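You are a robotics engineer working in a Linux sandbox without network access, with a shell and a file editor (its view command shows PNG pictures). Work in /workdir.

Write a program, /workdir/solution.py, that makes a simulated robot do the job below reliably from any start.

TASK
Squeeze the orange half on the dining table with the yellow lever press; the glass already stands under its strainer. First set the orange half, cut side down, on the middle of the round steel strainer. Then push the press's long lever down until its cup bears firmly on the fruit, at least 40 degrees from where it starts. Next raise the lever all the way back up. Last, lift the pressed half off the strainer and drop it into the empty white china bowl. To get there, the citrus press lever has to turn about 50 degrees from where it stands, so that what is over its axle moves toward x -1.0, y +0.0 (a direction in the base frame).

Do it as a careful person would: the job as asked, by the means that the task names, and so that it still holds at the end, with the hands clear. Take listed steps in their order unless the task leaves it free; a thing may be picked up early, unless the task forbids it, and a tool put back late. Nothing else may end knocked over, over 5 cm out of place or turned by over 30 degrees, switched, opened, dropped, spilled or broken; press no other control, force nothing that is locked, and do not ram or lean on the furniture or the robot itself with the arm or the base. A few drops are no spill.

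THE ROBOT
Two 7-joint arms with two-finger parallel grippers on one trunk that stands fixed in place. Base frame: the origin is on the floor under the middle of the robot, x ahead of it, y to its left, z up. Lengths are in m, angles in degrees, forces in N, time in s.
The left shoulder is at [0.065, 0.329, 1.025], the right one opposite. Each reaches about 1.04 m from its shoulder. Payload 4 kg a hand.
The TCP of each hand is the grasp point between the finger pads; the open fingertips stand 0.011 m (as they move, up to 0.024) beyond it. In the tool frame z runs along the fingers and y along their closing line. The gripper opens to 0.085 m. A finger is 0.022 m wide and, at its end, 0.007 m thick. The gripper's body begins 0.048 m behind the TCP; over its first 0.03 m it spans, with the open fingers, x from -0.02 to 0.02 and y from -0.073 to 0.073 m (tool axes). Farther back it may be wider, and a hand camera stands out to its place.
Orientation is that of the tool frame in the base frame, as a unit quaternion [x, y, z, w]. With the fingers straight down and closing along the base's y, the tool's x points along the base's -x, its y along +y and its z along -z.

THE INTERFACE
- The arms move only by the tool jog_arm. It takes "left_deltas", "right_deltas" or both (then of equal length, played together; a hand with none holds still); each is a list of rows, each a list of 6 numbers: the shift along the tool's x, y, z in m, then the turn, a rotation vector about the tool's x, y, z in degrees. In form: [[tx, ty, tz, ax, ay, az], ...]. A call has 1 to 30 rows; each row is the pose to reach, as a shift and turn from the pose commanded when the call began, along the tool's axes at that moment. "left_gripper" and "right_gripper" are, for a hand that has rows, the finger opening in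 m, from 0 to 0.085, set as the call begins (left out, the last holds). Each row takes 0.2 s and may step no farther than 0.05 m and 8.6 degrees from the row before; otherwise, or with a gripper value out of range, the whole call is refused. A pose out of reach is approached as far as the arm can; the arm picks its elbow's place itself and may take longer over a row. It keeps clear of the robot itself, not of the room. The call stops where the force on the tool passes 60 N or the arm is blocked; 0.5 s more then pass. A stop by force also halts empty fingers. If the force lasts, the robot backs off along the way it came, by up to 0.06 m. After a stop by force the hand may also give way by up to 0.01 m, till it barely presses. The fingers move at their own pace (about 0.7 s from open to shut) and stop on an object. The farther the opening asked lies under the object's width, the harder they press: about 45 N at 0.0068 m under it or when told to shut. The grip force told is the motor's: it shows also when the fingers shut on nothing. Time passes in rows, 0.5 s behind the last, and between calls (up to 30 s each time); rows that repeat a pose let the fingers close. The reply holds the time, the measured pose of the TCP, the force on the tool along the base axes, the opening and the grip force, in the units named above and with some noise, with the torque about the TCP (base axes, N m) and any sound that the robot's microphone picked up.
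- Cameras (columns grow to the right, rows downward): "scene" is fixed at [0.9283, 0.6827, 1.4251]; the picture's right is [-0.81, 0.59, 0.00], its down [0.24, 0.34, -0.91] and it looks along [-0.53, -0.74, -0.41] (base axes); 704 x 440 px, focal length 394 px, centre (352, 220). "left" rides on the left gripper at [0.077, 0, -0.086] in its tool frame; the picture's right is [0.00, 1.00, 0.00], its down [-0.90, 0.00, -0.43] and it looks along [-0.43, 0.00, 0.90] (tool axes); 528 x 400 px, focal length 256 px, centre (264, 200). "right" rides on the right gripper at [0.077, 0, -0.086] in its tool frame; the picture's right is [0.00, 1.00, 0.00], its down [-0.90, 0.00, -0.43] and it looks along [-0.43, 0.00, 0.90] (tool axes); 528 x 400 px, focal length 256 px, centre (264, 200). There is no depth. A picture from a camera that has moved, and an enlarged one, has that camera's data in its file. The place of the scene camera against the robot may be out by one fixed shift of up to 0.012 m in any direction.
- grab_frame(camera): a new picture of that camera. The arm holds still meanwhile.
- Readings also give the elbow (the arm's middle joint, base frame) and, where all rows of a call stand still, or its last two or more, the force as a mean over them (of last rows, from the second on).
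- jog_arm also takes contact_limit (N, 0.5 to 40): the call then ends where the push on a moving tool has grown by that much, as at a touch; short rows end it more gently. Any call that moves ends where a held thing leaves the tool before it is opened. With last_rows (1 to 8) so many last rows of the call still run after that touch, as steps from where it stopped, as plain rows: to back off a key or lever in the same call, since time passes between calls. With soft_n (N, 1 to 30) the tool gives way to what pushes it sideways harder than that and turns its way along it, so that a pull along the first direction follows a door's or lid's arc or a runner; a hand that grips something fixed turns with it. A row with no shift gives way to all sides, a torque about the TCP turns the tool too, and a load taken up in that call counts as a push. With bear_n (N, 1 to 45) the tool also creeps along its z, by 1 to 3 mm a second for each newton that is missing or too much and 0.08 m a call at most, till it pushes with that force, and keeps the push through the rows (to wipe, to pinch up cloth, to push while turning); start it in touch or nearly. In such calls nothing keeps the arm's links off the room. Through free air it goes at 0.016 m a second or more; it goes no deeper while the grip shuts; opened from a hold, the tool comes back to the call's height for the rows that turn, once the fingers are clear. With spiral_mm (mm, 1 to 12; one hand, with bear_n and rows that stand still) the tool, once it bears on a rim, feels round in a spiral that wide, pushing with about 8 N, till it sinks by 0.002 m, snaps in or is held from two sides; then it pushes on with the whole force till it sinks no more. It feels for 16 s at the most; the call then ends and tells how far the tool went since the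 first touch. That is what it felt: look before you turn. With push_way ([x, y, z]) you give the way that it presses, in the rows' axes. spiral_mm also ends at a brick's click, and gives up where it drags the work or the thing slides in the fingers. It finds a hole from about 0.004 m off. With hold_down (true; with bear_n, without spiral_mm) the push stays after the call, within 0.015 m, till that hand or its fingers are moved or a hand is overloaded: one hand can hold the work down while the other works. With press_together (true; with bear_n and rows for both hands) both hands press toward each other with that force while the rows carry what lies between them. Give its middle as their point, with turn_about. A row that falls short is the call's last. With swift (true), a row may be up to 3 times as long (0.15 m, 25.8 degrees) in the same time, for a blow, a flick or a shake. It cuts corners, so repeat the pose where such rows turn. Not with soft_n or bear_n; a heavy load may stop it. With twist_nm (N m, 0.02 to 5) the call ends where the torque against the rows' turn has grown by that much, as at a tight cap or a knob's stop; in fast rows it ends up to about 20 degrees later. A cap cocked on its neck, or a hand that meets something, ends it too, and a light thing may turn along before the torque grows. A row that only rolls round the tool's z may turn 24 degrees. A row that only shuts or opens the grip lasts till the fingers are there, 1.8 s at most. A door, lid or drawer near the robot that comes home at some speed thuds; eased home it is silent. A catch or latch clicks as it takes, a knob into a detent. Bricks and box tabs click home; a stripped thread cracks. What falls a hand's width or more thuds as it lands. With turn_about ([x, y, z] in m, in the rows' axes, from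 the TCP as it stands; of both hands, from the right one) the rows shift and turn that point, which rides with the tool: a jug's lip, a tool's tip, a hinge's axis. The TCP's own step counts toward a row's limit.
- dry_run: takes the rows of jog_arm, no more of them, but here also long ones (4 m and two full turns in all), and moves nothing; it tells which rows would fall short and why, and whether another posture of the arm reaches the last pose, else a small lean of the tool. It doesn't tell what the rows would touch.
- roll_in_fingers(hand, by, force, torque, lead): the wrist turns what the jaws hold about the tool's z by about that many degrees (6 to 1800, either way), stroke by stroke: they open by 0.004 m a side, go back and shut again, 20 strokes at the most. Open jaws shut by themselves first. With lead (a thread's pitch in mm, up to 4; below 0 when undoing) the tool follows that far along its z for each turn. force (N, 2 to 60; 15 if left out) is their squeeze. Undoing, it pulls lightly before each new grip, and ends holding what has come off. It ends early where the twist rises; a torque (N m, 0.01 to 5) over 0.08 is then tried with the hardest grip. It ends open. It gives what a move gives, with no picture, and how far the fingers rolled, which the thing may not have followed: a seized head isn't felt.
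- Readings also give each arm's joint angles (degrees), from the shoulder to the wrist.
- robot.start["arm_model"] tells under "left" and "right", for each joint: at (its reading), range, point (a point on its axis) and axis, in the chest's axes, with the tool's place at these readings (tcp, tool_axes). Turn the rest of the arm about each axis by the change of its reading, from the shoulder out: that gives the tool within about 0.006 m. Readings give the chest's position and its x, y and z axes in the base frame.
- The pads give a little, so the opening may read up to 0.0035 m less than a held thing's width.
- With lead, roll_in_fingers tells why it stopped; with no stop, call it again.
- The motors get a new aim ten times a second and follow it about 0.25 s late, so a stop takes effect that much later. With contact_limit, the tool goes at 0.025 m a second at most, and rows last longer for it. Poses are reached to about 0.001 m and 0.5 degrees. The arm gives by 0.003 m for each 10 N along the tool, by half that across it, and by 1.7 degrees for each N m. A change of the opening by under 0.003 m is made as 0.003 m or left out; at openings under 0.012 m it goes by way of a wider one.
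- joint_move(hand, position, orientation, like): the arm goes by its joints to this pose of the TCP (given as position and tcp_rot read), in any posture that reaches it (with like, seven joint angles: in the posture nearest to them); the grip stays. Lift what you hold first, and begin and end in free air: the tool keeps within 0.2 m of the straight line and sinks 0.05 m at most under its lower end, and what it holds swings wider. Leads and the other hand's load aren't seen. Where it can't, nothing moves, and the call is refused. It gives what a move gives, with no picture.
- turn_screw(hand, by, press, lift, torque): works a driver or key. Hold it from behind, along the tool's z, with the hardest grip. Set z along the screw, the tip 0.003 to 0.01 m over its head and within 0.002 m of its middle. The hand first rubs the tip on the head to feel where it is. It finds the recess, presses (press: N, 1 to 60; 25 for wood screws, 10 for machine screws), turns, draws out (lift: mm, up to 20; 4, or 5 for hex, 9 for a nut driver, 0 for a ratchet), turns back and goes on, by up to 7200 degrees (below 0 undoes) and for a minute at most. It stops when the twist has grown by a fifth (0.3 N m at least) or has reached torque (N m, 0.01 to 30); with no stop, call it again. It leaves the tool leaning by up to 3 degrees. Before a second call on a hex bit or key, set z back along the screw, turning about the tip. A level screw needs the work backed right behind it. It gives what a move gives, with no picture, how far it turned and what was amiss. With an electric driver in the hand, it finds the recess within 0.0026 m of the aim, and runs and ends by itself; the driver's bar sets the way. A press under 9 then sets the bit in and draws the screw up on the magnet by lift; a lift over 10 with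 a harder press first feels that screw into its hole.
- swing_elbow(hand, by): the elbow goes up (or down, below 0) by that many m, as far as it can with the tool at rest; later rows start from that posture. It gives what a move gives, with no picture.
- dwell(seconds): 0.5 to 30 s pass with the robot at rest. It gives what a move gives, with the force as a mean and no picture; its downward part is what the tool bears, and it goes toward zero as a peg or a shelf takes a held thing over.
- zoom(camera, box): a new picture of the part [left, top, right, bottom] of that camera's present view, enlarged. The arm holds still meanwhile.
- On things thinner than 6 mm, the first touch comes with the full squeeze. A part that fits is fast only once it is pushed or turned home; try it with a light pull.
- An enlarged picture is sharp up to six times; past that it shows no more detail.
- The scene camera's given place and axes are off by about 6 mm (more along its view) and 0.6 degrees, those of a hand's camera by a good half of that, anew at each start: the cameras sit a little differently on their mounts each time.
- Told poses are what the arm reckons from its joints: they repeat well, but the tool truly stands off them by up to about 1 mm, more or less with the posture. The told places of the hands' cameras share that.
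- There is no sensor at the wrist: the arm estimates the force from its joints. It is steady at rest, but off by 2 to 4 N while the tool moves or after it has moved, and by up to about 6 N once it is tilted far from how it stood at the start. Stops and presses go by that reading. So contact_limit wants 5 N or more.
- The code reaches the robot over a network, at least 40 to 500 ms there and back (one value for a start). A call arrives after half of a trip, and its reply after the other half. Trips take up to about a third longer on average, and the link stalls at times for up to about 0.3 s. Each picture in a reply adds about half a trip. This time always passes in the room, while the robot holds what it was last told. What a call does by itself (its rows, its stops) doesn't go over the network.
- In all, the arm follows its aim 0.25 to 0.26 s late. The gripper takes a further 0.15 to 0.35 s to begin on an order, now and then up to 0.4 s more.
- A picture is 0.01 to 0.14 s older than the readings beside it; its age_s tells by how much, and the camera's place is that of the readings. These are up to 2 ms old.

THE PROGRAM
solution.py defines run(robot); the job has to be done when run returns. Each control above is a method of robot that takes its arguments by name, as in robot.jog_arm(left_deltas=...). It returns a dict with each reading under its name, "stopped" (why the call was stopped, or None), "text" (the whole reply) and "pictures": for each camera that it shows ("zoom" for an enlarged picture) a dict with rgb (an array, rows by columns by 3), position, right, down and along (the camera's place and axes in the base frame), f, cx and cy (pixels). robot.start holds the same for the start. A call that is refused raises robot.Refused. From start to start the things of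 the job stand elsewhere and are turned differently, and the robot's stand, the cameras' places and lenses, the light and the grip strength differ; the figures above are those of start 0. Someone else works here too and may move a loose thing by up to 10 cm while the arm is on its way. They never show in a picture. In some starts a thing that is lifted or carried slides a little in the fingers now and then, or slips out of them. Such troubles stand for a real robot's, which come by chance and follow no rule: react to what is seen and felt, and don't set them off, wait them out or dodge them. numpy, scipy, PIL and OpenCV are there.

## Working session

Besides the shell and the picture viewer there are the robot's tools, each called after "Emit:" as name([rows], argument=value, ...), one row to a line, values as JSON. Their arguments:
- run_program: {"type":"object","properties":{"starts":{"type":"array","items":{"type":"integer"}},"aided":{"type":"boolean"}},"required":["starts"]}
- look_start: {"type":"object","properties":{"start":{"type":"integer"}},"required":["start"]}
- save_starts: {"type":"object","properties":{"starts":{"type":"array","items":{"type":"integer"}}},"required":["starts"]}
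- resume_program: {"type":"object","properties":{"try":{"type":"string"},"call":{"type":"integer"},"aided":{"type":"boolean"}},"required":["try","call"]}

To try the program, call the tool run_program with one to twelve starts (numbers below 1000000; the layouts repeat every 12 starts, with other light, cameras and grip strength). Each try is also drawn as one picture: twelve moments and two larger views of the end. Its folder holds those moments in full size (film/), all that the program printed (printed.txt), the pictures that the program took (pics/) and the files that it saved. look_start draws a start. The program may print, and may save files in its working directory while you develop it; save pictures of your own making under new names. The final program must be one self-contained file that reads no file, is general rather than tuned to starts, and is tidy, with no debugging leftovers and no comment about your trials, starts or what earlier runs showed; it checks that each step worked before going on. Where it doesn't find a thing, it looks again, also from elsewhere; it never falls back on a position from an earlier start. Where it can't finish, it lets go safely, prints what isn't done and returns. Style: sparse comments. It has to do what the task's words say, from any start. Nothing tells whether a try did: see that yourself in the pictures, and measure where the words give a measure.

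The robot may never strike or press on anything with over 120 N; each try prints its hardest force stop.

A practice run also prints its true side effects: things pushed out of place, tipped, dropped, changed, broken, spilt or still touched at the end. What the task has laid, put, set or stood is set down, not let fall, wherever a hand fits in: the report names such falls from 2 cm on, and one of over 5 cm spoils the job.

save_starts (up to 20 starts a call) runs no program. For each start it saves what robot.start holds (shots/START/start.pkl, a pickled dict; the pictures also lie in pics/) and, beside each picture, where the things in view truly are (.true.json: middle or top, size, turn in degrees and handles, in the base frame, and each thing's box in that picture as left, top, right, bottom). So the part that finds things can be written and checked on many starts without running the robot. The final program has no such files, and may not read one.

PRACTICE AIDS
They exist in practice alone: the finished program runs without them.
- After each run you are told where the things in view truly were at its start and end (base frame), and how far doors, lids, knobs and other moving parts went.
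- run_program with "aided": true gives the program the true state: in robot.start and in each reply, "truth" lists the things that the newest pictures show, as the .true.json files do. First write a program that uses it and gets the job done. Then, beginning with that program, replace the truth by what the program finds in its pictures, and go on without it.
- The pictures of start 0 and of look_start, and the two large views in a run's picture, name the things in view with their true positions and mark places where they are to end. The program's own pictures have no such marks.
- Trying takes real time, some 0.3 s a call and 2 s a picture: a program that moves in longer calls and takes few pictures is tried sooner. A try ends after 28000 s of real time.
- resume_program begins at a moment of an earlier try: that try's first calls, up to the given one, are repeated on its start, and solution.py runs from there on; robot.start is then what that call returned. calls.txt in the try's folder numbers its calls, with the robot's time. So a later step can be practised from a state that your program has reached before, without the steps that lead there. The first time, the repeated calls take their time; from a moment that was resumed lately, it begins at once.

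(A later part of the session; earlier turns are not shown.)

View /workdir/runs/027_start30/film.png

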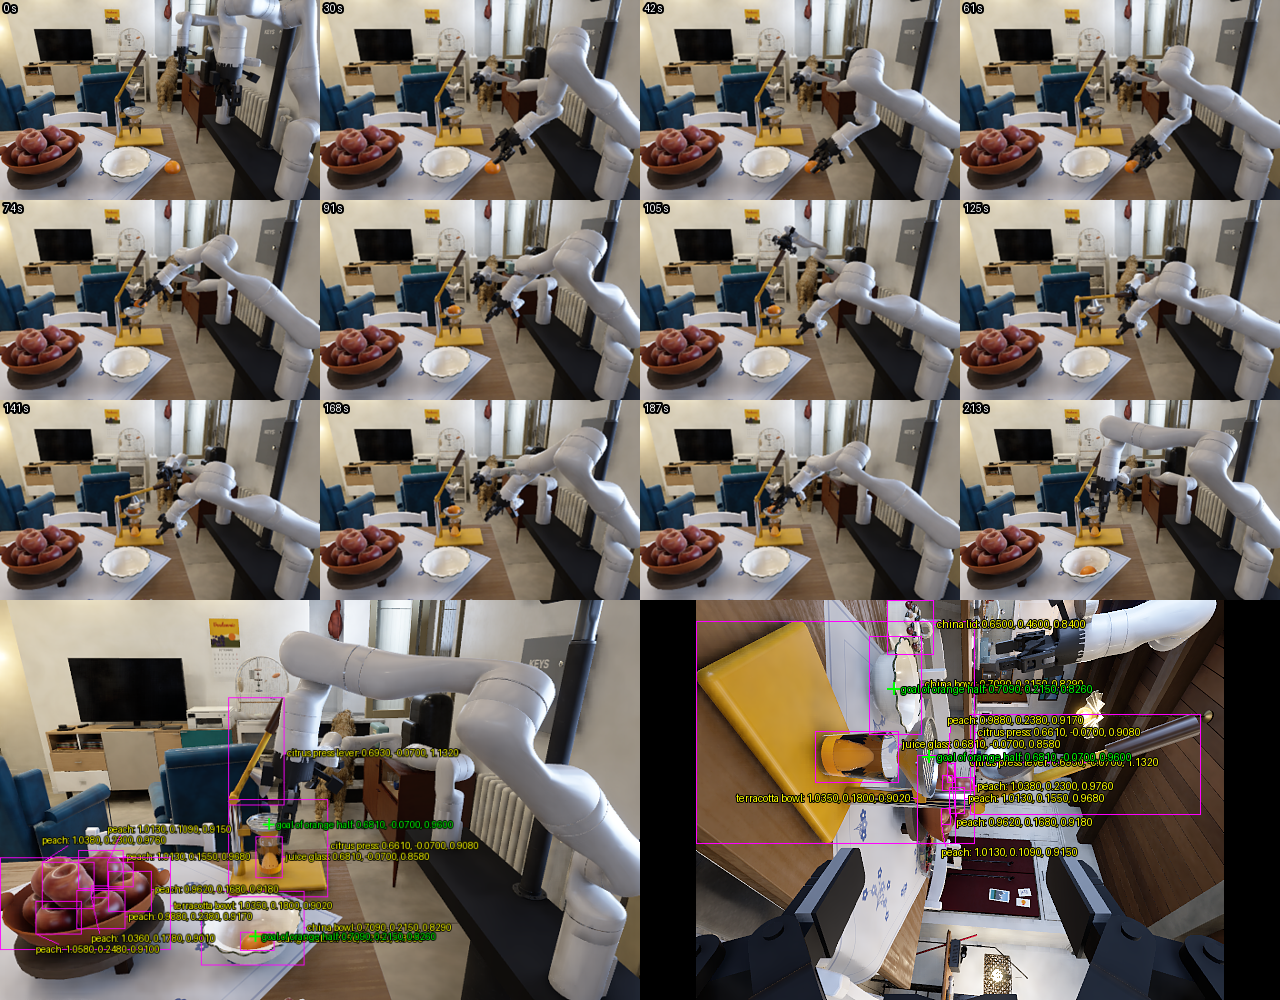

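```bash
cd /workdir && cat dev/build.sh && cat dev/wrap.py && cat dev/s1_vision.py
```

```text
cd /workdir; cat dev/s1_vision.py dev/s2_job.py > dev/sol.py
if [ "$1" = clean ]; then cp dev/sol.py solution.py; else cat dev/sol.py dev/wrap.py > solution.py; fi
python -c "import ast;ast.parse(open('solution.py').read())"; wc -l dev/sol.py


# ==== dev only
import pickle, time, sys, traceback
_run = run
DROPS, MODES, SEED = (0, 0), (0, 1, 1), 0
np.set_printoptions(precision=3, suppress=True, linewidth=200)
class Spy:
    def __init__(s, robot):
        s.r = robot; s.start = robot.start; s.Refused = robot.Refused; s.log = []; s.T = {}; s.last = dict(robot.start); s.f = open('trace.txt', 'w'); s.n = 0
        s.note(robot.start)
        for c, p in robot.start['pictures'].items(): s.log.append(('start', c, p, {k: v for k, v in s.last.items() if k != 'pictures'}, dict(s.T)))
    def note(s, rep): s.T.update({t['name']: t for t in rep.get('truth', [])})
    def say(s, *a): print(*a, file=s.f, flush=True)
    def where(s):
        f = sys._getframe(2); out = []
        while f:
            if isinstance(f.f_locals.get('self'), Job) and f.f_code.co_name not in ('do', '<listcomp>'): out.append(f.f_code.co_name)
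            f = f.f_back
        return '<'.join(out[:2])
    def __getattr__(s, name):
        fn = getattr(s.r, name)
        def call(**kw):
            rep = fn(**kw); s.n += 1; w = s.where()
            if name == 'dry_run':
                if 'short' in rep['text']: s.say(s.n, '   dry', rep['text'][:110])
                return rep
            s.note(rep); s.last.update(rep); L = s.last
            if name in ('grab_frame', 'zoom'):
                c = kw['camera']; s.log.append((w, c, rep['pictures'][c if name == 'grab_frame' else 'zoom'], {k: v for k, v in L.items() if k != 'pictures'}, dict(s.T)))
                s.say(s.n, '   pic', len(s.log) - 1, c, w)
            else:
                h = kw.get('hand') or ('left' if 'left_deltas' in kw else 'right')
                o = 'right' if h == 'left' else 'left'
                s.say(s.n, L['t'], h[0], w, len(kw.get(h + '_deltas', [])), L[h + '_position'], 'F', L[h + '_force'], 'w', L[h + '_gripper_width'], L[h + '_grasp_force'], 'q', np.round(L[h + '_joint angles']).astype(int).tolist(),
                      ('oF', L[o + '_force']) if 'swing' in w else '', (rep.get('stopped') or '')[:90], rep.get('heard', ''))
            return rep
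        return call
def run(robot):
    spy = Spy(robot); g = globals()
    def hook(name, show):
        fn = g[name]
        def wrapped(*a, **k):
            t = time.process_time(); out = fn(*a, **k)
            if isinstance(sys._getframe(1).f_locals.get('self'), Job): spy.say('      ', name, show(out), '%.2fs' % (time.process_time() - t))
            return out
        g[name] = wrapped
    def sp(p):
        if p is None: return None
        T = spy.T.get('citrus press strainer'); l = spy.T.get('citrus press lever', {})
        return p.strainer, np.degrees(p.pose[3:]).round(1), 'err', T and ((p.strainer - T['top']) * 1000).round(1), l.get('now')
    def sf(f):
        if f is None: return None
        T = spy.T.get('orange half')
        return f.face, round(float(f.tilt), 1), 'err', T and (((f.face + 0.016 * f.axis - T['centre']) * 1000).round(1), T['tilt'])
    sq = lambda d: {str(k): round(float(v), 2) for k, v in d.items() if k}
    hook('find_press', sp); hook('fit_press', lambda o: (sp(o[0]), sq(o[1]))); hook('find_fruit', sf); hook('find_in_bowl', sf); hook('fit_fruit', lambda o: (sf(o[0]), np.round(o[1], 2)))
    hook('find_bowl', lambda b: (b, spy.T.get('china bowl', {}).get('centre'))); hook('fit_mount', lambda m: m if m is None else (m * 1000).round(1))
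    hook('fit', lambda o: (sp(Press(o[0][:5])), (o[0][5:] * 1000).round(1), sq(o[1])))
    ls = Job.lever_state
    def lever_state(self, pose=None):
        out = ls(self, pose)
        if pose is None: spy.say('       lever %.1f force %.1f' % (60 - np.degrees(out[0]), out[1]))
        return out
    Job.lever_state = lever_state
    rng = np.random.default_rng(int(robot.start['pictures']['scene']['rgb'].sum()) + SEED)
    def scramble(name, count):
        fn = getattr(Job, name); left = [count]
        def wrapped(self):
            if left[0] <= 0 or pointing(0, 45)[2] @ self.held.axis < 0.99: return fn(self)
            left[0] -= 1; h = self.carrier
            if self.on_strainer(): self.travel(h, self.front_pose())
            for _ in range(100):
                p = self.by_press(rng.uniform(-0.16, -0.08), rng.uniform(-0.05, 0.22), rng.uniform(0.09, 0.2))
                mode = rng.choice(MODES); base = Pose(p, pointing(self.heading(rng.uniform(-30, 10)), 45 if mode == 0 else rng.uniform(45, 75)))
                roll = 0 if mode == 0 else rng.uniform(1.2, 3.1)
                for sg in (1, -1):
                    way = [base] + [Pose(p, base.axes @ turn(sg * roll * k * Z)) for k in (0.5, 1)]
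                    if clearance(base.path(way), 0.085, self.obstacles(), True) > 0.02 and h.reaches(*way): break
                else: continue
                break
            self.travel(h, base); h.go(*way); spy.say('SCRAMBLE', mode, p); h.grip(OPEN); h.go(*way[::-1])
            self.travel(h, Pose(p * [1, 1, 0] + 1.02 * Z, pointing(0, 45)))
        setattr(Job, name, wrapped)
    scramble('set_on_strainer', DROPS[0]); scramble('set_in_bowl', DROPS[1])
    try: _run(spy)
    finally: pickle.dump(spy.log, open('log.pkl', 'wb'))
"""Squeeze an orange half in a lever press, then put the pressed half into the bowl.

The hand on the fruit's side carries the fruit and steadies the press; the other works the lever.
Things are located by fitting their known shapes to the hand cameras' pictures.
"""
import copy
from collections import defaultdict, namedtuple
from contextlib import suppress
from itertools import product

import cv2
import numpy as np
from scipy.ndimage import map_coordinates
from scipy.spatial import cKDTree
from scipy.spatial.transform import Rotation

X, Y, Z = np.eye(3)
ORIGIN = np.zeros(3)

# The press's own frame: on the table under the strainer's middle, x toward the column.
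BASE_X, BASE_Y, BASE_TOP = (-0.151, 0.109), 0.085, 0.0205
STRAINER_TOP, STRAINER_RADIUS = 0.170, 0.0564
PIVOT = np.array([0.085, 0.0, 0.243])
LEVER_UP = np.radians(60)
HANDLE_GRIP = 0.26
FRUIT_RADIUS, FRUIT_HEIGHT = 0.036, 0.032
BOWL_RADIUS, BOWL_HEIGHT = 0.098, 0.074

# How far a fit may take the fruit from its guess: sideways, in height and in tilt.
FLAT, ASKEW, HELD = (0.02, 0.002, 0.02), (0.02, 0.008, 0.3), (0.008, 0.008, 0.3)

YELLOWNESS = np.array([0.0, 1.0, -1.0])
REDNESS = np.array([1.0, -1.1, 0.1])
BRIGHTNESS = np.array([0.33, 0.34, 0.33])
COLOUR = {"base": YELLOWNESS, "funnel": YELLOWNESS, "hub": YELLOWNESS, "rod": YELLOWNESS,
          "fruit": REDNESS, "strip": BRIGHTNESS}


# ---------------------------------------------------------------- geometry

def unit(vector):
    return vector / np.linalg.norm(vector)


def turn(rotvec):
    return Rotation.from_rotvec(rotvec).as_matrix()


def ring(centre, axis, radius, count=40):
    a = unit(np.cross(axis, Y if abs(axis[1]) < 0.9 else X))
    t = np.linspace(0, 2 * np.pi, count, endpoint=False)[:, None]
    return centre + radius * (np.cos(t) * a + np.sin(t) * np.cross(axis, a))


def lathe(origin, axis, profile, steps=1):
    """Points on a body of revolution given as (height, radius) pairs."""
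    at = np.linspace(0, len(profile) - 1, (len(profile) - 1) * steps + 1)
    heights, radii = (np.interp(at, range(len(profile)), column) for column in np.transpose(profile))
    return np.vstack([ring(origin + h * axis, axis, r) for h, r in zip(heights, radii)])


def grid(xs, ys, z):
    return np.stack(np.broadcast_arrays(xs[:, None], ys[None, :], z), -1)


def patch(centre, reach, step):
    steps = np.arange(-reach, reach + step / 2, step)
    return centre + grid(steps, steps, 0.0)


BALL = np.vstack([ring(np.sin(a) * Z, Z, np.cos(a), 16) for a in np.linspace(-np.pi / 2, np.pi / 2, 9)])
BASE = np.vstack([0.0102 * BALL + [x, y, 0.0102]
                  for x in (BASE_X[0] + 0.0102, BASE_X[1] - 0.0102) for y in (0.0102 - BASE_Y, BASE_Y - 0.0102)])
RIM = lathe(ORIGIN, Z, [(0.1695, STRAINER_RADIUS), (0.1766, STRAINER_RADIUS)])
FUNNEL = lathe(ORIGIN, Z, [(0.128, 0.011), (0.163, 0.055)])
HUB = lathe(PIVOT, Y, [(-0.019, 0.011), (0.019, 0.011)])
DOME = lathe(ORIGIN, Z, [(0.034 * np.sin(a) - 0.002, FRUIT_RADIUS * np.cos(a)) for a in np.linspace(0.06, 1.52, 12)])


class Press:
    """A pose of the press: x, y, table height, yaw and the lever's elevation."""

    def __init__(self, pose):
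        self.pose = np.array(pose, float)
        self.origin, self.yaw, self.elevation = self.pose[:3], self.pose[3], self.pose[4]
        self.axes = turn(self.yaw * Z)
        self.table = self.origin[2]
        self.strainer = self.origin + STRAINER_TOP * Z

    def place(self, points):
        return self.origin + np.asarray(points) @ self.axes.T

    def local(self, points):
        return (points - self.origin) @ self.axes

    @staticmethod
    def lever_axes(elevation):
        """Along the lever, and the way that its end moves when it is raised."""
        c, s = np.cos(elevation), np.sin(elevation)
        return np.array([-c, 0, s]), np.array([s, 0, c])

    def lever(self, elevation, steps=1):
        along, up = self.lever_axes(elevation)
        return (lathe(PIVOT, along, [(0, 0.0072), (0.196, 0.0072)], steps),
                lathe(PIVOT, along, [(0.196, 0.0126), (0.291, 0.0126)], steps),
                lathe(PIVOT + 0.085 * along, -up, [(0.0425, 0.0293), (0.0622, 0.0488)], steps))

    def parts(self):
        rod, handle, cup = self.lever(self.elevation)
        clouds = {"base": BASE, "funnel": FUNNEL, "hub": HUB, "rim": RIM, "rod": rod, "handle": handle, "cup": cup}
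        return {name: self.place(cloud) for name, cloud in clouds.items()}

    def surface(self):
        base = grid(np.linspace(*BASE_X, 27), np.linspace(-BASE_Y, BASE_Y, 18), BASE_TOP).reshape(-1, 3)
        glass = lathe(ORIGIN, Z, [(BASE_TOP, 0.036), (0.14, 0.036), (0.165, STRAINER_RADIUS), (0.177, STRAINER_RADIUS)], 8)
        column = lathe(PIVOT[0] * X, Z, [(BASE_TOP, 0.018), (0.255, 0.018)], 16)
        return self.place(np.vstack([base, glass, column, *self.lever(self.elevation, 12)]))

    def floor(self, points):
        """Height of the table, or of the base plate, under these points."""
        x, y, _ = np.moveaxis(self.local(points), -1, 0)
        return self.table + BASE_TOP * ((x > BASE_X[0]) & (x < BASE_X[1]) & (abs(y) < BASE_Y))


class Fruit(namedtuple("Fruit", "face axis")):
    """The middle of the cut face, and the direction from there to the peel's pole."""

    def cloud(self):
        return self.face + DOME @ Rotation.align_vectors(self.axis, Z)[0].as_matrix().T

    @property
    def tilt(self):
        return np.degrees(np.arccos(np.clip(self.axis[2], -1, 1)))

    @property
    def foot(self):
        return self.cloud()[:, 2].min()

    def resting_on(self, spot):
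        face = self.face + (spot[2] - self.foot) * Z
        return Fruit(np.append((spot - 0.012 * self.axis)[:2], face[2]), self.axis)


# ---------------------------------------------------------------- pictures

class View:
    """A picture with its camera."""

    def __init__(self, picture):
        self.told = np.array(picture["position"]), np.array([picture[k] for k in ("right", "down", "along")]).T
        self.eye, self.axes = self.told
        self.f = picture["f"]
        self.centre = np.array([picture["cx"], picture["cy"]]) - 0.5
        self.rgb = np.asarray(picture["rgb"], np.float32)
        self.size = np.array(self.rgb.shape[1::-1])

    def mounted(self, mount):
        """This view with the camera shifted and turned from its told place, along its own axes."""
        view, (eye, axes) = copy.copy(self), self.told
        view.eye, view.axes = eye + axes @ mount[:3], axes @ turn(mount[3:])
        return view

    def depth(self, points):
        return (points - self.eye) @ self.axes[:, 2]

    def project(self, points):
        local = (points - self.eye) @ self.axes
        return self.centre + self.f * local[..., :2] / np.maximum(local[..., 2:], 1e-3)

    def shows(self, pixels):
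        return ((pixels > 2) & (pixels < self.size - 3)).all(-1)

    def colours(self, pixels):
        at = np.moveaxis(pixels[..., ::-1], -1, 0)
        return np.stack([map_coordinates(self.rgb[..., c], at, order=1, mode="nearest") for c in range(3)], -1)

    def read(self, image, points):
        """Values of an image of this view at a 2-D array of points; 0 outside the picture."""
        return cv2.remap(image.astype(np.float32), self.project(points).astype(np.float32), None, cv2.INTER_LINEAR)

    def warm(self, hues, saturation):
        """Mask of saturated pixels whose hue lies in this range, from red (0) to yellow (1)."""
        r, g, b = np.moveaxis(cv2.blur(self.rgb, (3, 3)), -1, 0)
        hue = (g - b) / np.maximum(r - b, 1)
        return (hue > hues[0]) & (hue < hues[1]) & (r - b > saturation * r) & (r > 50)


class Outline:
    """Evenly spaced samples on the silhouette of a convex point cloud."""

    def __init__(self, view, cloud, spacing=4):
        pixels = view.project(cloud)
        hull = cv2.convexHull(pixels.astype(np.float32), returnPoints=False)[:, 0]
        after = np.roll(hull, -1)
        sides = pixels[after] - pixels[hull]
        lengths = np.linalg.norm(sides, axis=1) + 1e-9
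        ends = np.cumsum(lengths)
        at = np.linspace(0, ends[-1], int(np.clip(ends[-1] / spacing, 16, 300)), endpoint=False)
        k = np.searchsorted(ends, at, side="right")
        self.view, self.polygon = view, pixels[hull].astype(np.float32)
        self.first, self.second, self.share = hull[k], after[k], 1 - ((ends[k] - at) / lengths[k])[:, None]
        self.normals = (sides / lengths[:, None])[k] @ [[0, -1], [1, 0]]
        self.pixels = view.project(self.points(cloud))

    def points(self, cloud):
        return cloud[self.first] + (cloud[self.second] - cloud[self.first]) * self.share

    def shift(self, view, cloud):
        """How far each sample moves outward with this changed view and cloud."""
        return ((view.project(self.points(cloud)) - self.pixels) * self.normals).sum(1)

    def covers(self, pixels):
        return np.array([cv2.pointPolygonTest(self.polygon, tuple(p), True) > -1.5 for p in pixels.tolist()], bool)

    def edges(self, colour, reach):
        """Offset and strength of the edge near each sample where `colour` falls (None: any change)."""
        steps = np.arange(-reach - 2, reach + 2.1, 0.5)
        profile = self.view.colours(self.pixels[:, None] + steps[:, None] * self.normals[:, None])
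        drop = (profile[:, :-6] + profile[:, 1:-5] - profile[:, 5:-1] - profile[:, 6:]) / 2
        response = np.linalg.norm(drop, axis=-1) / 2 if colour is None else drop @ colour
        steps = steps[3:-3]
        best = (response * np.exp(-0.5 * (steps / reach) ** 2))[:, 1:-1].argmax(1) + 1
        before, peak, after = (response[np.arange(len(best)), best + k] for k in (-1, 0, 1))
        shift = 0.25 * (before - after) / np.minimum(before - 2 * peak + after, -1e-6)
        return steps[best] + np.clip(shift, -0.5, 0.5), peak * (peak >= np.maximum(before, after))


def fit(scene, guess, spread, reaches):
    """Fit the parameters of scene(parameters) -> [(view, {name: convex cloud})] to the pictures' edges.

    Returns the parameters and, by name, the share of each outline that lies on an edge.
    """
    guess, spread = np.array(guess, float), np.array(spread, float)
    now, seen = guess.copy(), defaultdict(float)
    for reach in reaches:
        marks, weights, owners = [], [], []
        for k, (view, parts) in enumerate(scene(now)):
            outlines = {name: Outline(view, cloud) for name, cloud in parts.items() if view.depth(cloud).min() > 0.02}
            for name, outline in outlines.items():
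                free = view.shows(outline.pixels)
                for other in outlines.values():
                    if other is not outline:
                        free &= ~other.covers(outline.pixels)
                offset, strength = outline.edges(COLOUR.get(name.split()[0]), reach)
                marks.append((k, name, outline, offset))
                weights.append(free * np.clip((strength - 6) / 25, 0, 1))
                owners.append(np.where(free, name, ""))
        if not marks:
            return now, seen

        def misfit(parameters):
            moved = scene(parameters)
            return np.concatenate([outline.shift(moved[k][0], moved[k][1][name]) - offset
                                   for k, name, outline, offset in marks])

        weight, owner, error = np.concatenate(weights), np.concatenate(owners), misfit(now)
        slope = np.array([(misfit(now + step) - error) * 100 for step in np.diag(spread / 100)]).T
        change = np.zeros(len(now))
        for scale in np.geomspace(reach, max(0.6, reach / 5), 8):
            weighted = slope.T * weight / (1 + ((error + slope @ change) / scale) ** 2)
            change = -np.linalg.solve(weighted @ slope + np.eye(len(now)), weighted @ error + (now - guess) / spread)
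        now += change * spread
    good = (weight > 0.15) & (abs(error + slope @ change) < 1.5)
    for _, name, _, _ in marks:
        seen[name] = good[owner == name].sum() / max((owner == name).sum(), 12)
    return now, seen


def finger_strips(tool):
    """The light strips on the sides of the open fingers, which the hand's camera always sees."""
    return {name: tool.place([[0.0128, side * y, z] for y in (0.0431, 0.0483) for z in (-0.0277, 0.0058)])
            for name, side in (("strip a", -1), ("strip b", 1))}


def fit_mount(view, strips):
    """How a hand's camera truly sits on its mount; None where the strips aren't found."""
    steps = np.arange(-0.012, 0.0121, 0.001)
    shifts = np.stack(np.meshgrid(steps, steps, steps[::2]), -1).reshape(-1, 1, 3)
    score = 0
    for cloud in strips.values():
        outline = Outline(view, cloud, 8)
        pixels = view.project(outline.points(cloud) - shifts @ view.axes.T)
        drop = (view.colours(pixels - 2 * outline.normals) - view.colours(pixels + 2 * outline.normals)) @ BRIGHTNESS
        score = score + np.clip(drop, -10, 30).sum(1)
    guess = [*shifts[score.argmax(), 0], 0, 0, 0]
    mount, seen = fit(lambda p: [(view.mounted(p), strips)], guess, [0.004] * 6, (4, 3, 2, 2))
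    return mount if min(seen["strip a"], seen["strip b"]) > 0.4 else None


def fit_press(views, guess, spread, reaches=(8, 5, 3, 3)):
    """The press near a guess, and how well each of its parts is seen."""
    def scene(pose):
        parts = Press(pose).parts()
        return [(view, parts) for view in views]

    pose, seen = fit(scene, guess.pose, spread, reaches)
    return Press(pose), seen


def find_press(views):
    """Search the space before the robot for the yellow base plate, then fit the whole press."""
    step = 0.008
    window = patch(ORIGIN, 22 * step, step)
    kernels = {}
    for yaw in np.radians(np.arange(-48, 49, 8)):
        x, y, _ = np.moveaxis(abs(window @ turn(yaw * Z)), -1, 0)
        outside = np.maximum(x - (BASE_X[1] - BASE_X[0]) / 2, y - BASE_Y)
        kernels[yaw] = (outside < 0) * 1.0 - ((outside > 0.004) & (outside < 0.03))
    yellow = [view.warm((0.56, 0.95), 0.55) - 0.3 for view in views]
    best = (-np.inf,)
    for height in np.arange(0.55, 1.02, 0.01):
        points = grid(np.arange(0.3, 1.1, step), np.arange(-0.7, 0.7, step), height)
        plan = sum(view.read(mask, points) for view, mask in zip(views, yellow))
        for yaw, kernel in kernels.items():
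            score = cv2.filter2D(plan, -1, kernel, borderType=cv2.BORDER_CONSTANT)
            if score.max() > best[0]:
                best = score.max(), points.reshape(-1, 3)[score.argmax()], yaw
    _, middle, yaw = best
    guess = Press([*(middle - turn(yaw * Z) @ [np.mean(BASE_X), 0, BASE_TOP / 2]), yaw, LEVER_UP])
    press, seen = fit_press(views, guess, [0.02, 0.02, 0.02, 0.1, 0.02], (12, 8, 5, 4))
    return press if seen["base"] > 0.3 else None


def fit_fruit(views, guess, spread, squash=np.eye(3)):
    """The fruit near a guess, and how well each view shows it; spread is (sideways, height, tilt)."""
    across = ring(ORIGIN, guess.axis, 1, 4)[:2]
    cloud = guess.cloud() - guess.face

    def scene(p):
        fruit, slack = p[:3] + cloud @ turn(p[3:5] @ across).T @ squash, p[5:].reshape(-1, 2)
        return [(view, {f"fruit {k}": fruit + view.axes[:, :2] @ slack[k]}) for k, view in enumerate(views)]

    size = views[0].f * FRUIT_RADIUS / max(np.linalg.norm(guess.face - views[0].eye), 0.1)
    spread = np.repeat([*spread, 0.0004], (2, 1, 2, 2 * len(views)))
    fits = [fit(scene, np.pad(guess.face, (0, len(spread) - 3)), spread, np.geomspace(reach, 3, 5).round())
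            for reach in {max(share * size, 6) for share in (0.1, 0.2, 0.4)}]
    p, seen = max(fits, key=lambda result: sum(result[1].values()))
    return Fruit(p[:3], turn(p[3:5] @ across) @ guess.axis), [seen[f"fruit {k}"] for k in range(len(views))]


def blob_scores(view, places):
    """How much the view shows an orange blob of the fruit's size at each place."""
    centres = places + 0.015 * Z
    rays = centres - view.eye
    first = np.cross(rays, view.axes[:, 1])
    first, second = (a / np.linalg.norm(a, axis=1, keepdims=True) for a in (first, np.cross(rays, first)))
    t = np.linspace(0, 2 * np.pi, 16, endpoint=False)[:, None]
    around = np.cos(t) * first[:, None] + np.sin(t) * second[:, None]
    inner, outer = centres[:, None] + 0.022 * around, centres[:, None] + 0.040 * around
    redness = cv2.blur(view.rgb, (3, 3)) @ REDNESS
    contrast = np.clip(view.read(redness, inner) - view.read(redness, outer), -60, 60)
    contrast *= view.shows(view.project(outer)) & (view.depth(outer) > 0.06)
    return np.maximum(contrast.mean(1), 0) * view.read(view.warm((0.3, 0.76), 0.6), inner).mean(1)


def find_fruit(views, places):
    """The fruit resting at one of the places. Two views have to agree, unless one shows it lying flat."""
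    scores, spots = sum(np.sqrt(blob_scores(view, places)) for view in views), []
    while len(spots) < 4 and scores.max() > 3:
        offsets = places - places[scores.argmax()]
        near = np.linalg.norm(offsets, axis=1) < 0.05
        spots.append(places[near & (offsets[:, 2] == 0) & (scores > 0.85 * scores.max())].mean(0))
        scores[near] = 0
    best, best_score, levels = None, 0.6, np.unique(places[:, 2])
    leaning = [unit(lean + up * Z) for up in (1, -1, 0) for lean in ring(ORIGIN, Z, 0.55, 6)]
    for axis in [Z, *leaning]:
        flat = axis is Z
        for spot in spots:
            fruit, seen = fit_fruit(views, Fruit(spot, axis).resting_on(spot), FLAT if flat else ASKEW)
            second, first = sorted([0, *seen])[-2:]
            score = max((first + second) / 2 + 0.08, 0.53 + first / 10) if flat else (first + second) / 2
            if score > best_score and (flat or fruit.tilt > 5) and abs(fruit.foot - levels).min() < 0.007:
                best, best_score = fruit, score
        if flat and best_score > 0.85:
            break
    return best


def find_in_bowl(view, bowl):
    """The fruit in the bowl, seen from above; too little of its outline shows there for a fit."""
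    places = patch(bowl + 0.004 * Z, 0.044, 0.002).reshape(-1, 3)
    scores = blob_scores(view, places)
    if scores.max() < 20 or unit(view.eye - bowl)[2] < 0.8:
        return None
    return Fruit(places[scores > 0.85 * scores.max()].mean(0), Z)


def find_bowl(view, table, least=0.8):
    """The middle of the bowl's foot: in the plane of its rim it is a plain white disc with a dark edge."""
    step = 0.003
    points = grid(np.arange(0.3, 1.15, step), np.arange(-0.8, 0.8, step), table + BOWL_HEIGHT)
    known = cv2.erode(~view.warm((0.3, 0.6), 0.75) * 1.0, np.ones((5, 5)))
    known[int(view.centre[1] + 0.12 * view.f):] = 0  # the fingers
    known = (view.read(known, points) > 0.99).astype(np.float32)
    rgb = view.read(view.rgb, points) + 1
    grey = (rgb @ BRIGHTNESS).astype(np.float32)
    marked = grey < 0.75 * cv2.morphologyEx(grey, cv2.MORPH_CLOSE, np.ones((7, 7)))
    plain = known * ((rgb.min(-1) > 0.55 * rgb.max(-1)) & (grey > 0.35 * np.percentile(view.rgb, 97)) & ~marked)
    darkest = cv2.erode(grey, np.ones((3, 3)))
    edged = visible = 0
    for way in ring(ORIGIN, Z, 1, 48)[:, :2]:
        flange, edge = (tuple(-np.round(way * r / step).astype(int)) for r in (BOWL_RADIUS - 0.012, BOWL_RADIUS))
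        drop = 1 - np.roll(darkest, edge, (0, 1)) / np.roll(grey, flange, (0, 1))
        both = np.roll(known, edge, (0, 1)) * np.roll(known, flange, (0, 1))
        edged = edged + both * np.roll(plain, flange, (0, 1)) * np.clip(drop / 0.15 - 0.3, 0, 1) / 48
        visible = visible + both / 48
    disc = np.linalg.norm(patch(ORIGIN, 28 * step, step), axis=-1) < BOWL_RADIUS - 0.015
    white, inside = (cv2.filter2D(m, -1, disc / disc.sum(), borderType=cv2.BORDER_CONSTANT) for m in (plain, known))
    score = edged / np.maximum(visible, 0.7) * (white / np.maximum(inside, 0.5)) ** 2
    return points.reshape(-1, 3)[score.argmax()] - BOWL_HEIGHT * Z if score.max() > least else None
```

```bash
cd /workdir && cat dev/s2_job.py | head -420
```

```text
# ---------------------------------------------------------------- hands

OPEN, ASTRIDE = 0.085, 0.081  # finger openings
FRUIT_WIDTH = 0.063  # in the fingers
ELBOW_OUT = [-85, 47, -140, 113, 48, 82, 138]  # joint angles that leave room for the whole job
GRASP_TILT = 45
FINGER_GAP = 0.03  # between the lever's handle and either open finger
LEVER_GIVE = np.radians(0.11)  # how far the arm lags on the lever for each newton


class Trouble(Exception):
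    """The job can't go on."""


class Pose(namedtuple("Pose", "position axes")):
    def place(self, points):
        return self.position + np.asarray(points) @ self.axes.T

    def moved(self, shift):
        return Pose(self.position + shift, self.axes)

    def backed(self, distance):
        return self.moved(-distance * self.axes[:, 2])

    def row(self, goal):
        """Shift and turn to the goal, along this pose's axes."""
        rotvec = Rotation.from_matrix(self.axes.T @ goal.axes).as_rotvec(degrees=True)
        return np.concatenate([(goal.position - self.position) @ self.axes, rotvec])

    def gap(self, goal):
        """Distance and angle to the goal."""
        return np.linalg.norm(self.row(goal).reshape(2, 3), axis=1)

    def path(self, goals, step=0.03):
        poses, here = [], self
        for goal in goals:
            row, count = here.row(goal), max(1, int(np.ceil(max(here.gap(goal) / [step, 7]))))
            poses += [Pose(here.place(part[:3]), here.axes @ turn(np.radians(part[3:])))
                      for part in np.linspace(0, row, count + 1)[1:]]
            here = goal
        return poses


def pointing(yaw, tilt):
    """Tool axes with the fingers tilted from straight down toward the heading `yaw`, camera underneath."""
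    return Rotation.from_euler("ZY", [yaw, 180 - tilt], degrees=True).as_matrix()


def finger_reach(opening):
    """How far the fingertips stand beyond the TCP; they advance as they close."""
    return np.sqrt(0.0571 ** 2 - (opening / 2 - 0.0049) ** 2) - 0.032


def tip_at(point, axes, opening):
    """The pose that puts the pads' corners on the camera's side at the point."""
    return Pose(point - axes @ [0.011, 0, finger_reach(opening)], axes)


def pinch_pose(face, axes, floor):
    """The pose that pinches the fruit across its rim, with the fingertips just clear of the floor."""
    pose = Pose(face - (finger_reach(FRUIT_WIDTH) - 0.015) * axes[:, 2], axes)
    lowest = tip_at(face * [1, 1, 0] + (floor + 0.0015) * Z, axes, FRUIT_WIDTH).position[2]
    return pose.moved(max(0, lowest - pose.position[2]) * Z)


def clearance(poses, opening, obstacles, laden=False):
    """Least distance from the hand, taken as a set of balls, to the obstacles' points."""
    balls = [(0, 0, z, 0.047) for z in np.arange(-0.1, -0.32, -0.05)] + [(0, 0, 0.01, FRUIT_RADIUS)] * bool(laden)
    for side in (-1, 1):
        balls += [(x, side * (opening / 2 + 0.0035), finger_reach(opening) - 0.005, 0.006) for x in (-0.006, 0.006)]
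        balls += [(0, side * (opening / 2 + 0.004), -0.004, 0.011), (0, side * (opening / 2 + 0.008), -0.024, 0.015),
                  (0, side * 0.052, -0.06, 0.022), (0.077, side * 0.022, -0.086, 0.016)]
    balls = np.array(balls)
    return (obstacles.query([pose.place(balls[:, :3]) for pose in poses])[0] - balls[:, 3]).min()


class Link:
    """The robot with its latest readings."""

    def __init__(self, robot):
        self.robot, self.readings = robot, dict(robot.start)

    def call(self, control, **arguments):
        reply = getattr(self.robot, control)(**arguments)
        self.readings.update(reply)
        return reply


class Hand:
    def __init__(self, link, name):
        self.link, self.name = link, name
        self.shoulder = np.array(link.readings["chest position"]) + [0.065, 0.329 if name == "left" else -0.329, 0]
        self.mount = np.zeros(6)
        self.aim = self.pose

    def reading(self, key):
        return np.array(self.link.readings[f"{self.name}_{key}"])

    @property
    def pose(self):
        return Pose(self.reading("position"), Rotation.from_quat(self.reading("tcp_rot")).as_matrix())

    @property
    def opening(self):
        return float(self.reading("gripper_width"))

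    def holds(self, thinnest, widest):
        return thinnest < self.opening < widest and self.reading("grasp_force") > 3

    def look(self):
        return View(self.link.call("grab_frame", camera=self.name)["pictures"][self.name]).mounted(self.mount)

    def rows(self, poses):
        return {f"{self.name}_deltas": [self.aim.row(pose).tolist() for pose in poses]}

    def play(self, poses, loaded=False, opening=None, **options):
        """Run through the poses; False if stopped. Under load the commanded pose stays ahead of the measured one."""
        if opening is not None:
            options[f"{self.name}_gripper"] = opening
        while poses:
            poses = self.aim.path(poses[:1], 0.04) + poses[1:]
            part, poses = poses[:30], poses[30:]
            stopped = self.link.call("jog_arm", **self.rows(part), **options)["stopped"]
            distance, angle = self.pose.gap(part[-1])
            followed = not stopped and distance < (0.04 if loaded else 0.02) and angle < 15
            self.aim = part[-1] if followed and loaded else self.pose
            if not followed:
                return False
        return True

    def go(self, *goals, step=0.03, **options):
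        """Move through the goals; True once the last one is reached."""
        for _ in range(3):
            if not self.play(self.aim.path(goals, step) + [goals[-1]], **options):
                return False
            distance, angle = self.pose.gap(goals[-1])
            if distance < 0.002 and angle < 1.5:
                return True
            goals = goals[-1:]
        return distance < 0.005 and angle < 3

    def feel(self, goal, force=7):
        """Move slowly toward the goal, stopping at a touch; returns the distance that is left."""
        self.play(self.aim.path([goal], 0.004), contact_limit=force)
        return self.pose.gap(goal)[0]

    def grip(self, opening):
        self.play([self.aim] * 4, loaded=True, opening=opening)

    def reaches(self, *goals):
        return "fall short" not in self.link.robot.dry_run(**self.rows(goals))["text"]

    def lift_elbow(self, height):
        rise = height - self.reading("elbow")[2]
        if rise > 0.02:
            self.link.call("swing_elbow", hand=self.name, by=float(rise))

    def go_elbow_out(self, goal):
        self.link.call("joint_move", hand=self.name, position=goal.position.tolist(),
                       orientation=Rotation.from_matrix(goal.axes).as_quat().tolist(), like=ELBOW_OUT)
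        self.aim = self.pose


# ---------------------------------------------------------------- the job

STEPS = ("set the orange half on the strainer", "push the lever down", "raise the lever",
         "put the pressed half into the bowl")


class Job:
    def __init__(self, robot):
        self.link = Link(robot)
        self.hands = [Hand(self.link, name) for name in ("left", "right")]
        self.carrier, self.worker = self.hands
        self.side = 1  # the carrier's side of the press
        self.press = self.bowl = self.fruit = self.lever_top = None
        self.held = None  # the carried fruit in the tool's frame
        self.failed_grasps = []
        self.lever_way = 0
        self.steps_done = 0

    def do(self):
        self.survey()
        for _ in range(2):
            self.load()
            self.squeeze()
            self.search()
            if self.centred(0.015):
                return self.unload()
            self.steps_done = 0
        raise Trouble("the orange half was not under the cup")

    # Looking

    def calibrate(self, hand):
        view = View(self.link.robot.start["pictures"][hand.name])
        for tilt in (15, 30, 45):
            strips = finger_strips(hand.pose)
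            mount = fit_mount(view, strips)
            if mount is not None:
                hand.mount = mount
                return view, strips
            hand.grip(OPEN)
            hand.go(Pose(hand.pose.position, pointing(0, tilt)))
            view = hand.look()
        return view, {}

    def survey(self):
        """Find the press, fruit and bowl, and refine both cameras' mounts on the press."""
        fingers = [self.calibrate(hand) for hand in self.hands]
        homes = [hand.pose.position for hand in self.hands]
        for inward, yaw, tilt in ((0.05, 15, 30), (0.15, 0, 40), (0, -20, 25)):
            for hand, home, side in zip(self.hands, homes, (1, -1)):
                hand.go_elbow_out(Pose(home - side * inward * Y, pointing(-side * yaw, tilt)))
            views = [hand.look() for hand in self.hands]
            self.press = find_press(views)
            if self.press:
                break
        else:
            raise Trouble("the press was not found")

        self.fruit = find_fruit(views, self.places())
        for view in views[::-1]:
            self.note_bowl(view)
        landmark = self.fruit.face if self.fruit else self.bowl
        if landmark is not None and self.press.local(landmark)[1] < 0:
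            self.side, (self.worker, self.carrier) = -1, self.hands

        self.travel(self.worker, self.watch_pose())
        shots = [*zip(self.hands, views), (self.worker, self.worker.look())]

        def scene(p):
            mounts, parts = dict(zip(self.hands, p[5:].reshape(2, 6))), Press(p[:5]).parts()
            return ([(view.mounted(mounts[hand]), strips) for hand, (view, strips) in zip(self.hands, fingers)]
                    + [(view.mounted(mounts[hand]), parts) for hand, view in shots])

        guess = np.concatenate([self.press.pose] + [hand.mount for hand in self.hands])
        p, seen = fit(scene, guess, [0.01, 0.01, 0.01, 0.05, 0.05] + [0.004] * 12, (6, 4, 3, 3))
        if seen["base"] > 0.5:
            self.press = Press(p[:5])
            for hand, mount in zip(self.hands, p[5:].reshape(2, 6)):
                hand.mount = mount
        self.lever_top = self.press.elevation

    def note_bowl(self, view):
        bowl = find_bowl(view, self.press.table)
        if bowl is not None:
            self.bowl = bowl
        return bowl is not None

    def measure_press(self):
        """Measure the press and its lever afresh with both cameras; returns their views."""
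        views = [self.carrier.look(), self.worker.look()]
        for _ in range(3):
            fits = []
            for elevation in [self.press.elevation, *np.radians(np.arange(0, 61, 5))]:
                guess = Press([*self.press.pose[:4], elevation])
                press, seen = fit_press(views, guess, [0.01, 0.01, 0.002, 0.05, 0.05], (10, 6, 4, 3))
                fits.append((seen["rod"] + seen["handle"] + seen["cup"], seen["base"], press))
                if fits[0][0] > 1.2 and fits[0][1] > 0.5:
                    break
            _, base_seen, press = max(fits, key=lambda f: f[0] + f[1])
            if base_seen > 0.45:
                self.press = press
                return views
            self.travel(self.carrier, self.lookouts()[0])
            self.press = find_press([self.carrier.look(), self.worker.look()]) or self.press
            self.travel(self.worker, self.watch_pose())
            self.travel(self.carrier, self.front_pose())
            views = [self.carrier.look(), self.worker.look()]
        raise Trouble("the press can't be made out")

    def places(self):
        """Where the fruit could rest: on the table, the base plate or the strainer."""
        spots = grid(np.arange(0.3, 1.05, 0.007), np.arange(-0.7, 0.7, 0.007), 0).reshape(-1, 3)
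        spots[:, 2] = self.press.floor(spots)
        beside_glass = np.linalg.norm((spots - self.press.origin)[:, :2], axis=1) > 0.06
        return np.vstack([spots[beside_glass], patch(self.press.strainer, 0.028, 0.004).reshape(-1, 3)])

    def search(self):
        """Find the fruit from where the hands are, or else from one lookout after another."""
        watched, views = self.worker.look(), []
        for pose in [None, *self.lookouts()]:
            if pose and not self.travel(self.carrier, pose):
                continue
            views = [self.carrier.look(), *views[:1]]
            self.fruit = (self.note_bowl(views[0]) and find_in_bowl(views[0], self.bowl)
                          or find_fruit([*views, watched], self.places()))
            if self.fruit:
                return
        raise Trouble("the orange half was not found")

    def on_strainer(self):
        return self.fruit.face[2] > self.press.strainer[2] - 0.04

    def centred(self, within):
        offset = np.linalg.norm(self.press.local(self.fruit.face)[:2])
        return self.on_strainer() and self.fruit.tilt < 20 and offset < within

    def in_bowl(self):
        return self.bowl is not None and np.linalg.norm((self.fruit.face - self.bowl)[:2]) < BOWL_RADIUS - 0.03

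    # Poses and routes

    def heading(self, yaw=0):
        return np.degrees(self.press.yaw) + self.side * yaw

    def by_press(self, x, y, z):
        return self.press.place([x, self.side * y, z])

    def lookouts(self):
        return [Pose(self.by_press(x, y, z), pointing(self.heading(yaw), tilt)) for x, y, z, yaw, tilt in (
            (-0.26, 0.18, 0.32, -10, 25), (-0.26, 0.02, 0.30, -10, 20), (-0.24, 0.40, 0.32, 0, 25),
            (-0.05, 0.25, 0.34, -25, 15))]

    def front_pose(self):
        pose = pinch_pose(self.press.strainer, pointing(self.heading(), GRASP_TILT), self.press.strainer[2])
        return pose.backed(0.08).moved(-0.06 * self.press.axes[:, 0])

    def watch_pose(self):
        """The worker waits beside the press, with all of it in its camera's view."""
        z = self.press.axes @ unit(np.array([0.4, self.side, -0.1]))
        x = self.side * unit(np.cross(Z, z))
        return Pose(self.by_press(-0.12, -0.24, 0.24), np.column_stack([x, np.cross(z, x), z]))

    def handle_pose(self, elevation):
        along, up = (self.press.axes @ v for v in Press.lever_axes(elevation))
        y, z = self.side * up, unit(self.side * self.press.axes[:, 1] - 0.27 * along)
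        position = self.press.place(PIVOT) + HANDLE_GRIP * along + self.lever_way * FINGER_GAP * up
        return Pose(position + 0.005 * z, np.column_stack([np.cross(y, z), y, z]))

    def obstacles(self, above=-np.inf, *more):
        points = [self.press.surface(), *more]
        if self.bowl is not None:
            points.append(lathe(self.bowl, Z, [(0, 0.06), (0.05, 0.085), (BOWL_HEIGHT + 0.004, 0.101)], 4))
        points = np.vstack(points)
        return cKDTree(points[points[:, 2] > above])

    def travel(self, hand, goal):
        """Go to the goal, straight if that is clear, else over or in front of what is in the way."""
        here, obstacles, laden = hand.aim, self.obstacles(), hand is self.carrier and self.carrying()

        def room(poses):
            return clearance(poses, hand.opening, obstacles, laden)

        def to_front(pose):
            return pose.moved(min(0, -0.15 - self.press.local(pose.position)[0]) * self.press.axes[:, 0])

        high = max(here.position[2], goal.position[2], self.press.table + 0.16)
        lifted = [pose.moved((high - pose.position[2]) * Z) for pose in (here, goal)]
        fronts = [to_front(pose) for pose in lifted]
        routes = [[goal], [*lifted, goal], [lifted[0], *fronts, lifted[1], goal], [*fronts, goal],
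                  [here.backed(0.08), *fronts, goal], [here.backed(0.08), *fronts, goal.backed(0.06), goal]]
        enough = min(0.025, room([here, goal]) - 0.002)
        route = max(routes, key=lambda r: min(enough, room(here.path(r, 0.015))))
        if room(here.path(route, 0.015)) < min(0.003, room([here]) - 0.002):
            return False
        return hand.go(*route, step=0.025 if laden else 0.03)

    # Handling the fruit

    def carrying(self):
        return self.carrier.holds(0.05, 0.078)

    def grasp_way(self, axes):
        """A pose to look from, and the grasp on the lying fruit."""
        levels = self.press.table + np.array([0, BASE_TOP, STRAINER_TOP])
        grasp = pinch_pose(self.fruit.face, axes, levels[abs(levels - self.fruit.foot).argmin()])
        return grasp.backed(0.06) if self.on_strainer() else grasp.moved(0.05 * Z), grasp

    def choose_grasp(self):
        """The best heading and tilt for a grasp that is clear of other things and in reach."""
        obstacles, options = self.obstacles(self.fruit.foot + 0.004), []
        for option in product(range(-90, 76, 15), (GRASP_TILT, 25, 5)):
            yaw, tilt = option
            axes = pointing(self.heading(yaw), tilt)
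            near, grasp = self.grasp_way(axes)
            room = clearance(near.path([grasp], 0.015), ASTRIDE, obstacles)
            _, slant, along = self.fruit.axis @ axes
            cost = (abs(yaw) / 300 + (GRASP_TILT - tilt) / 80 + 1.5 * abs(slant) + self.failed_grasps.count(option)
                    + (0.004 / max(room + 0.002, 0.001)) ** 2 + along * (self.fruit.tilt > 90))
            if room > -0.002:
                options.append((cost, option, near, grasp))
        for _, option, near, grasp in sorted(options):
            if self.carrier.reaches(near, grasp, grasp.moved(0.03 * unit(self.carrier.shoulder - grasp.position))):
                return option
        raise Trouble("the orange half is out of reach")

    def confirm_fruit(self):
        """Measure the fruit from close by; False where it no longer lies where it was."""
        views = [hand.look() for hand in (self.carrier, self.worker)[:1 + self.on_strainer()]]
        if self.in_bowl():
            fruit = find_in_bowl(views[0], self.bowl)
        else:
            fruit, seen = fit_fruit(views, self.fruit, FLAT if self.fruit.tilt < 8 else (0.004, 0.002, 0.05))
            fruit = fruit if max(seen) > 0.45 else None
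        if fruit is None or np.linalg.norm(fruit.face - self.fruit.face) > 0.015:
            return False
        self.fruit = fruit
        return True

    def pinch(self):
        """Close on the fruit in steps, since the full grip can crush it."""
        hand, limit, step = self.carrier, 32 if len(self.failed_grasps) < 3 else 37, 0.003
        for opening in 0.059 - step * np.arange(4):
            hand.grip(float(opening))
            if hand.reading("grasp_force") * (1 + step / max(hand.opening - opening, step)) > limit:
                return

    def pick(self):
        """Take the fruit up; False where it has moved or isn't caught."""
        hand = self.carrier
        yaw, tilt = option = self.choose_grasp()
        axes = pointing(self.heading(yaw), tilt)
        self.failed_grasps.append(option)
        if not self.travel(hand, self.grasp_way(axes)[0]):
            return False
        if not self.confirm_fruit():
```

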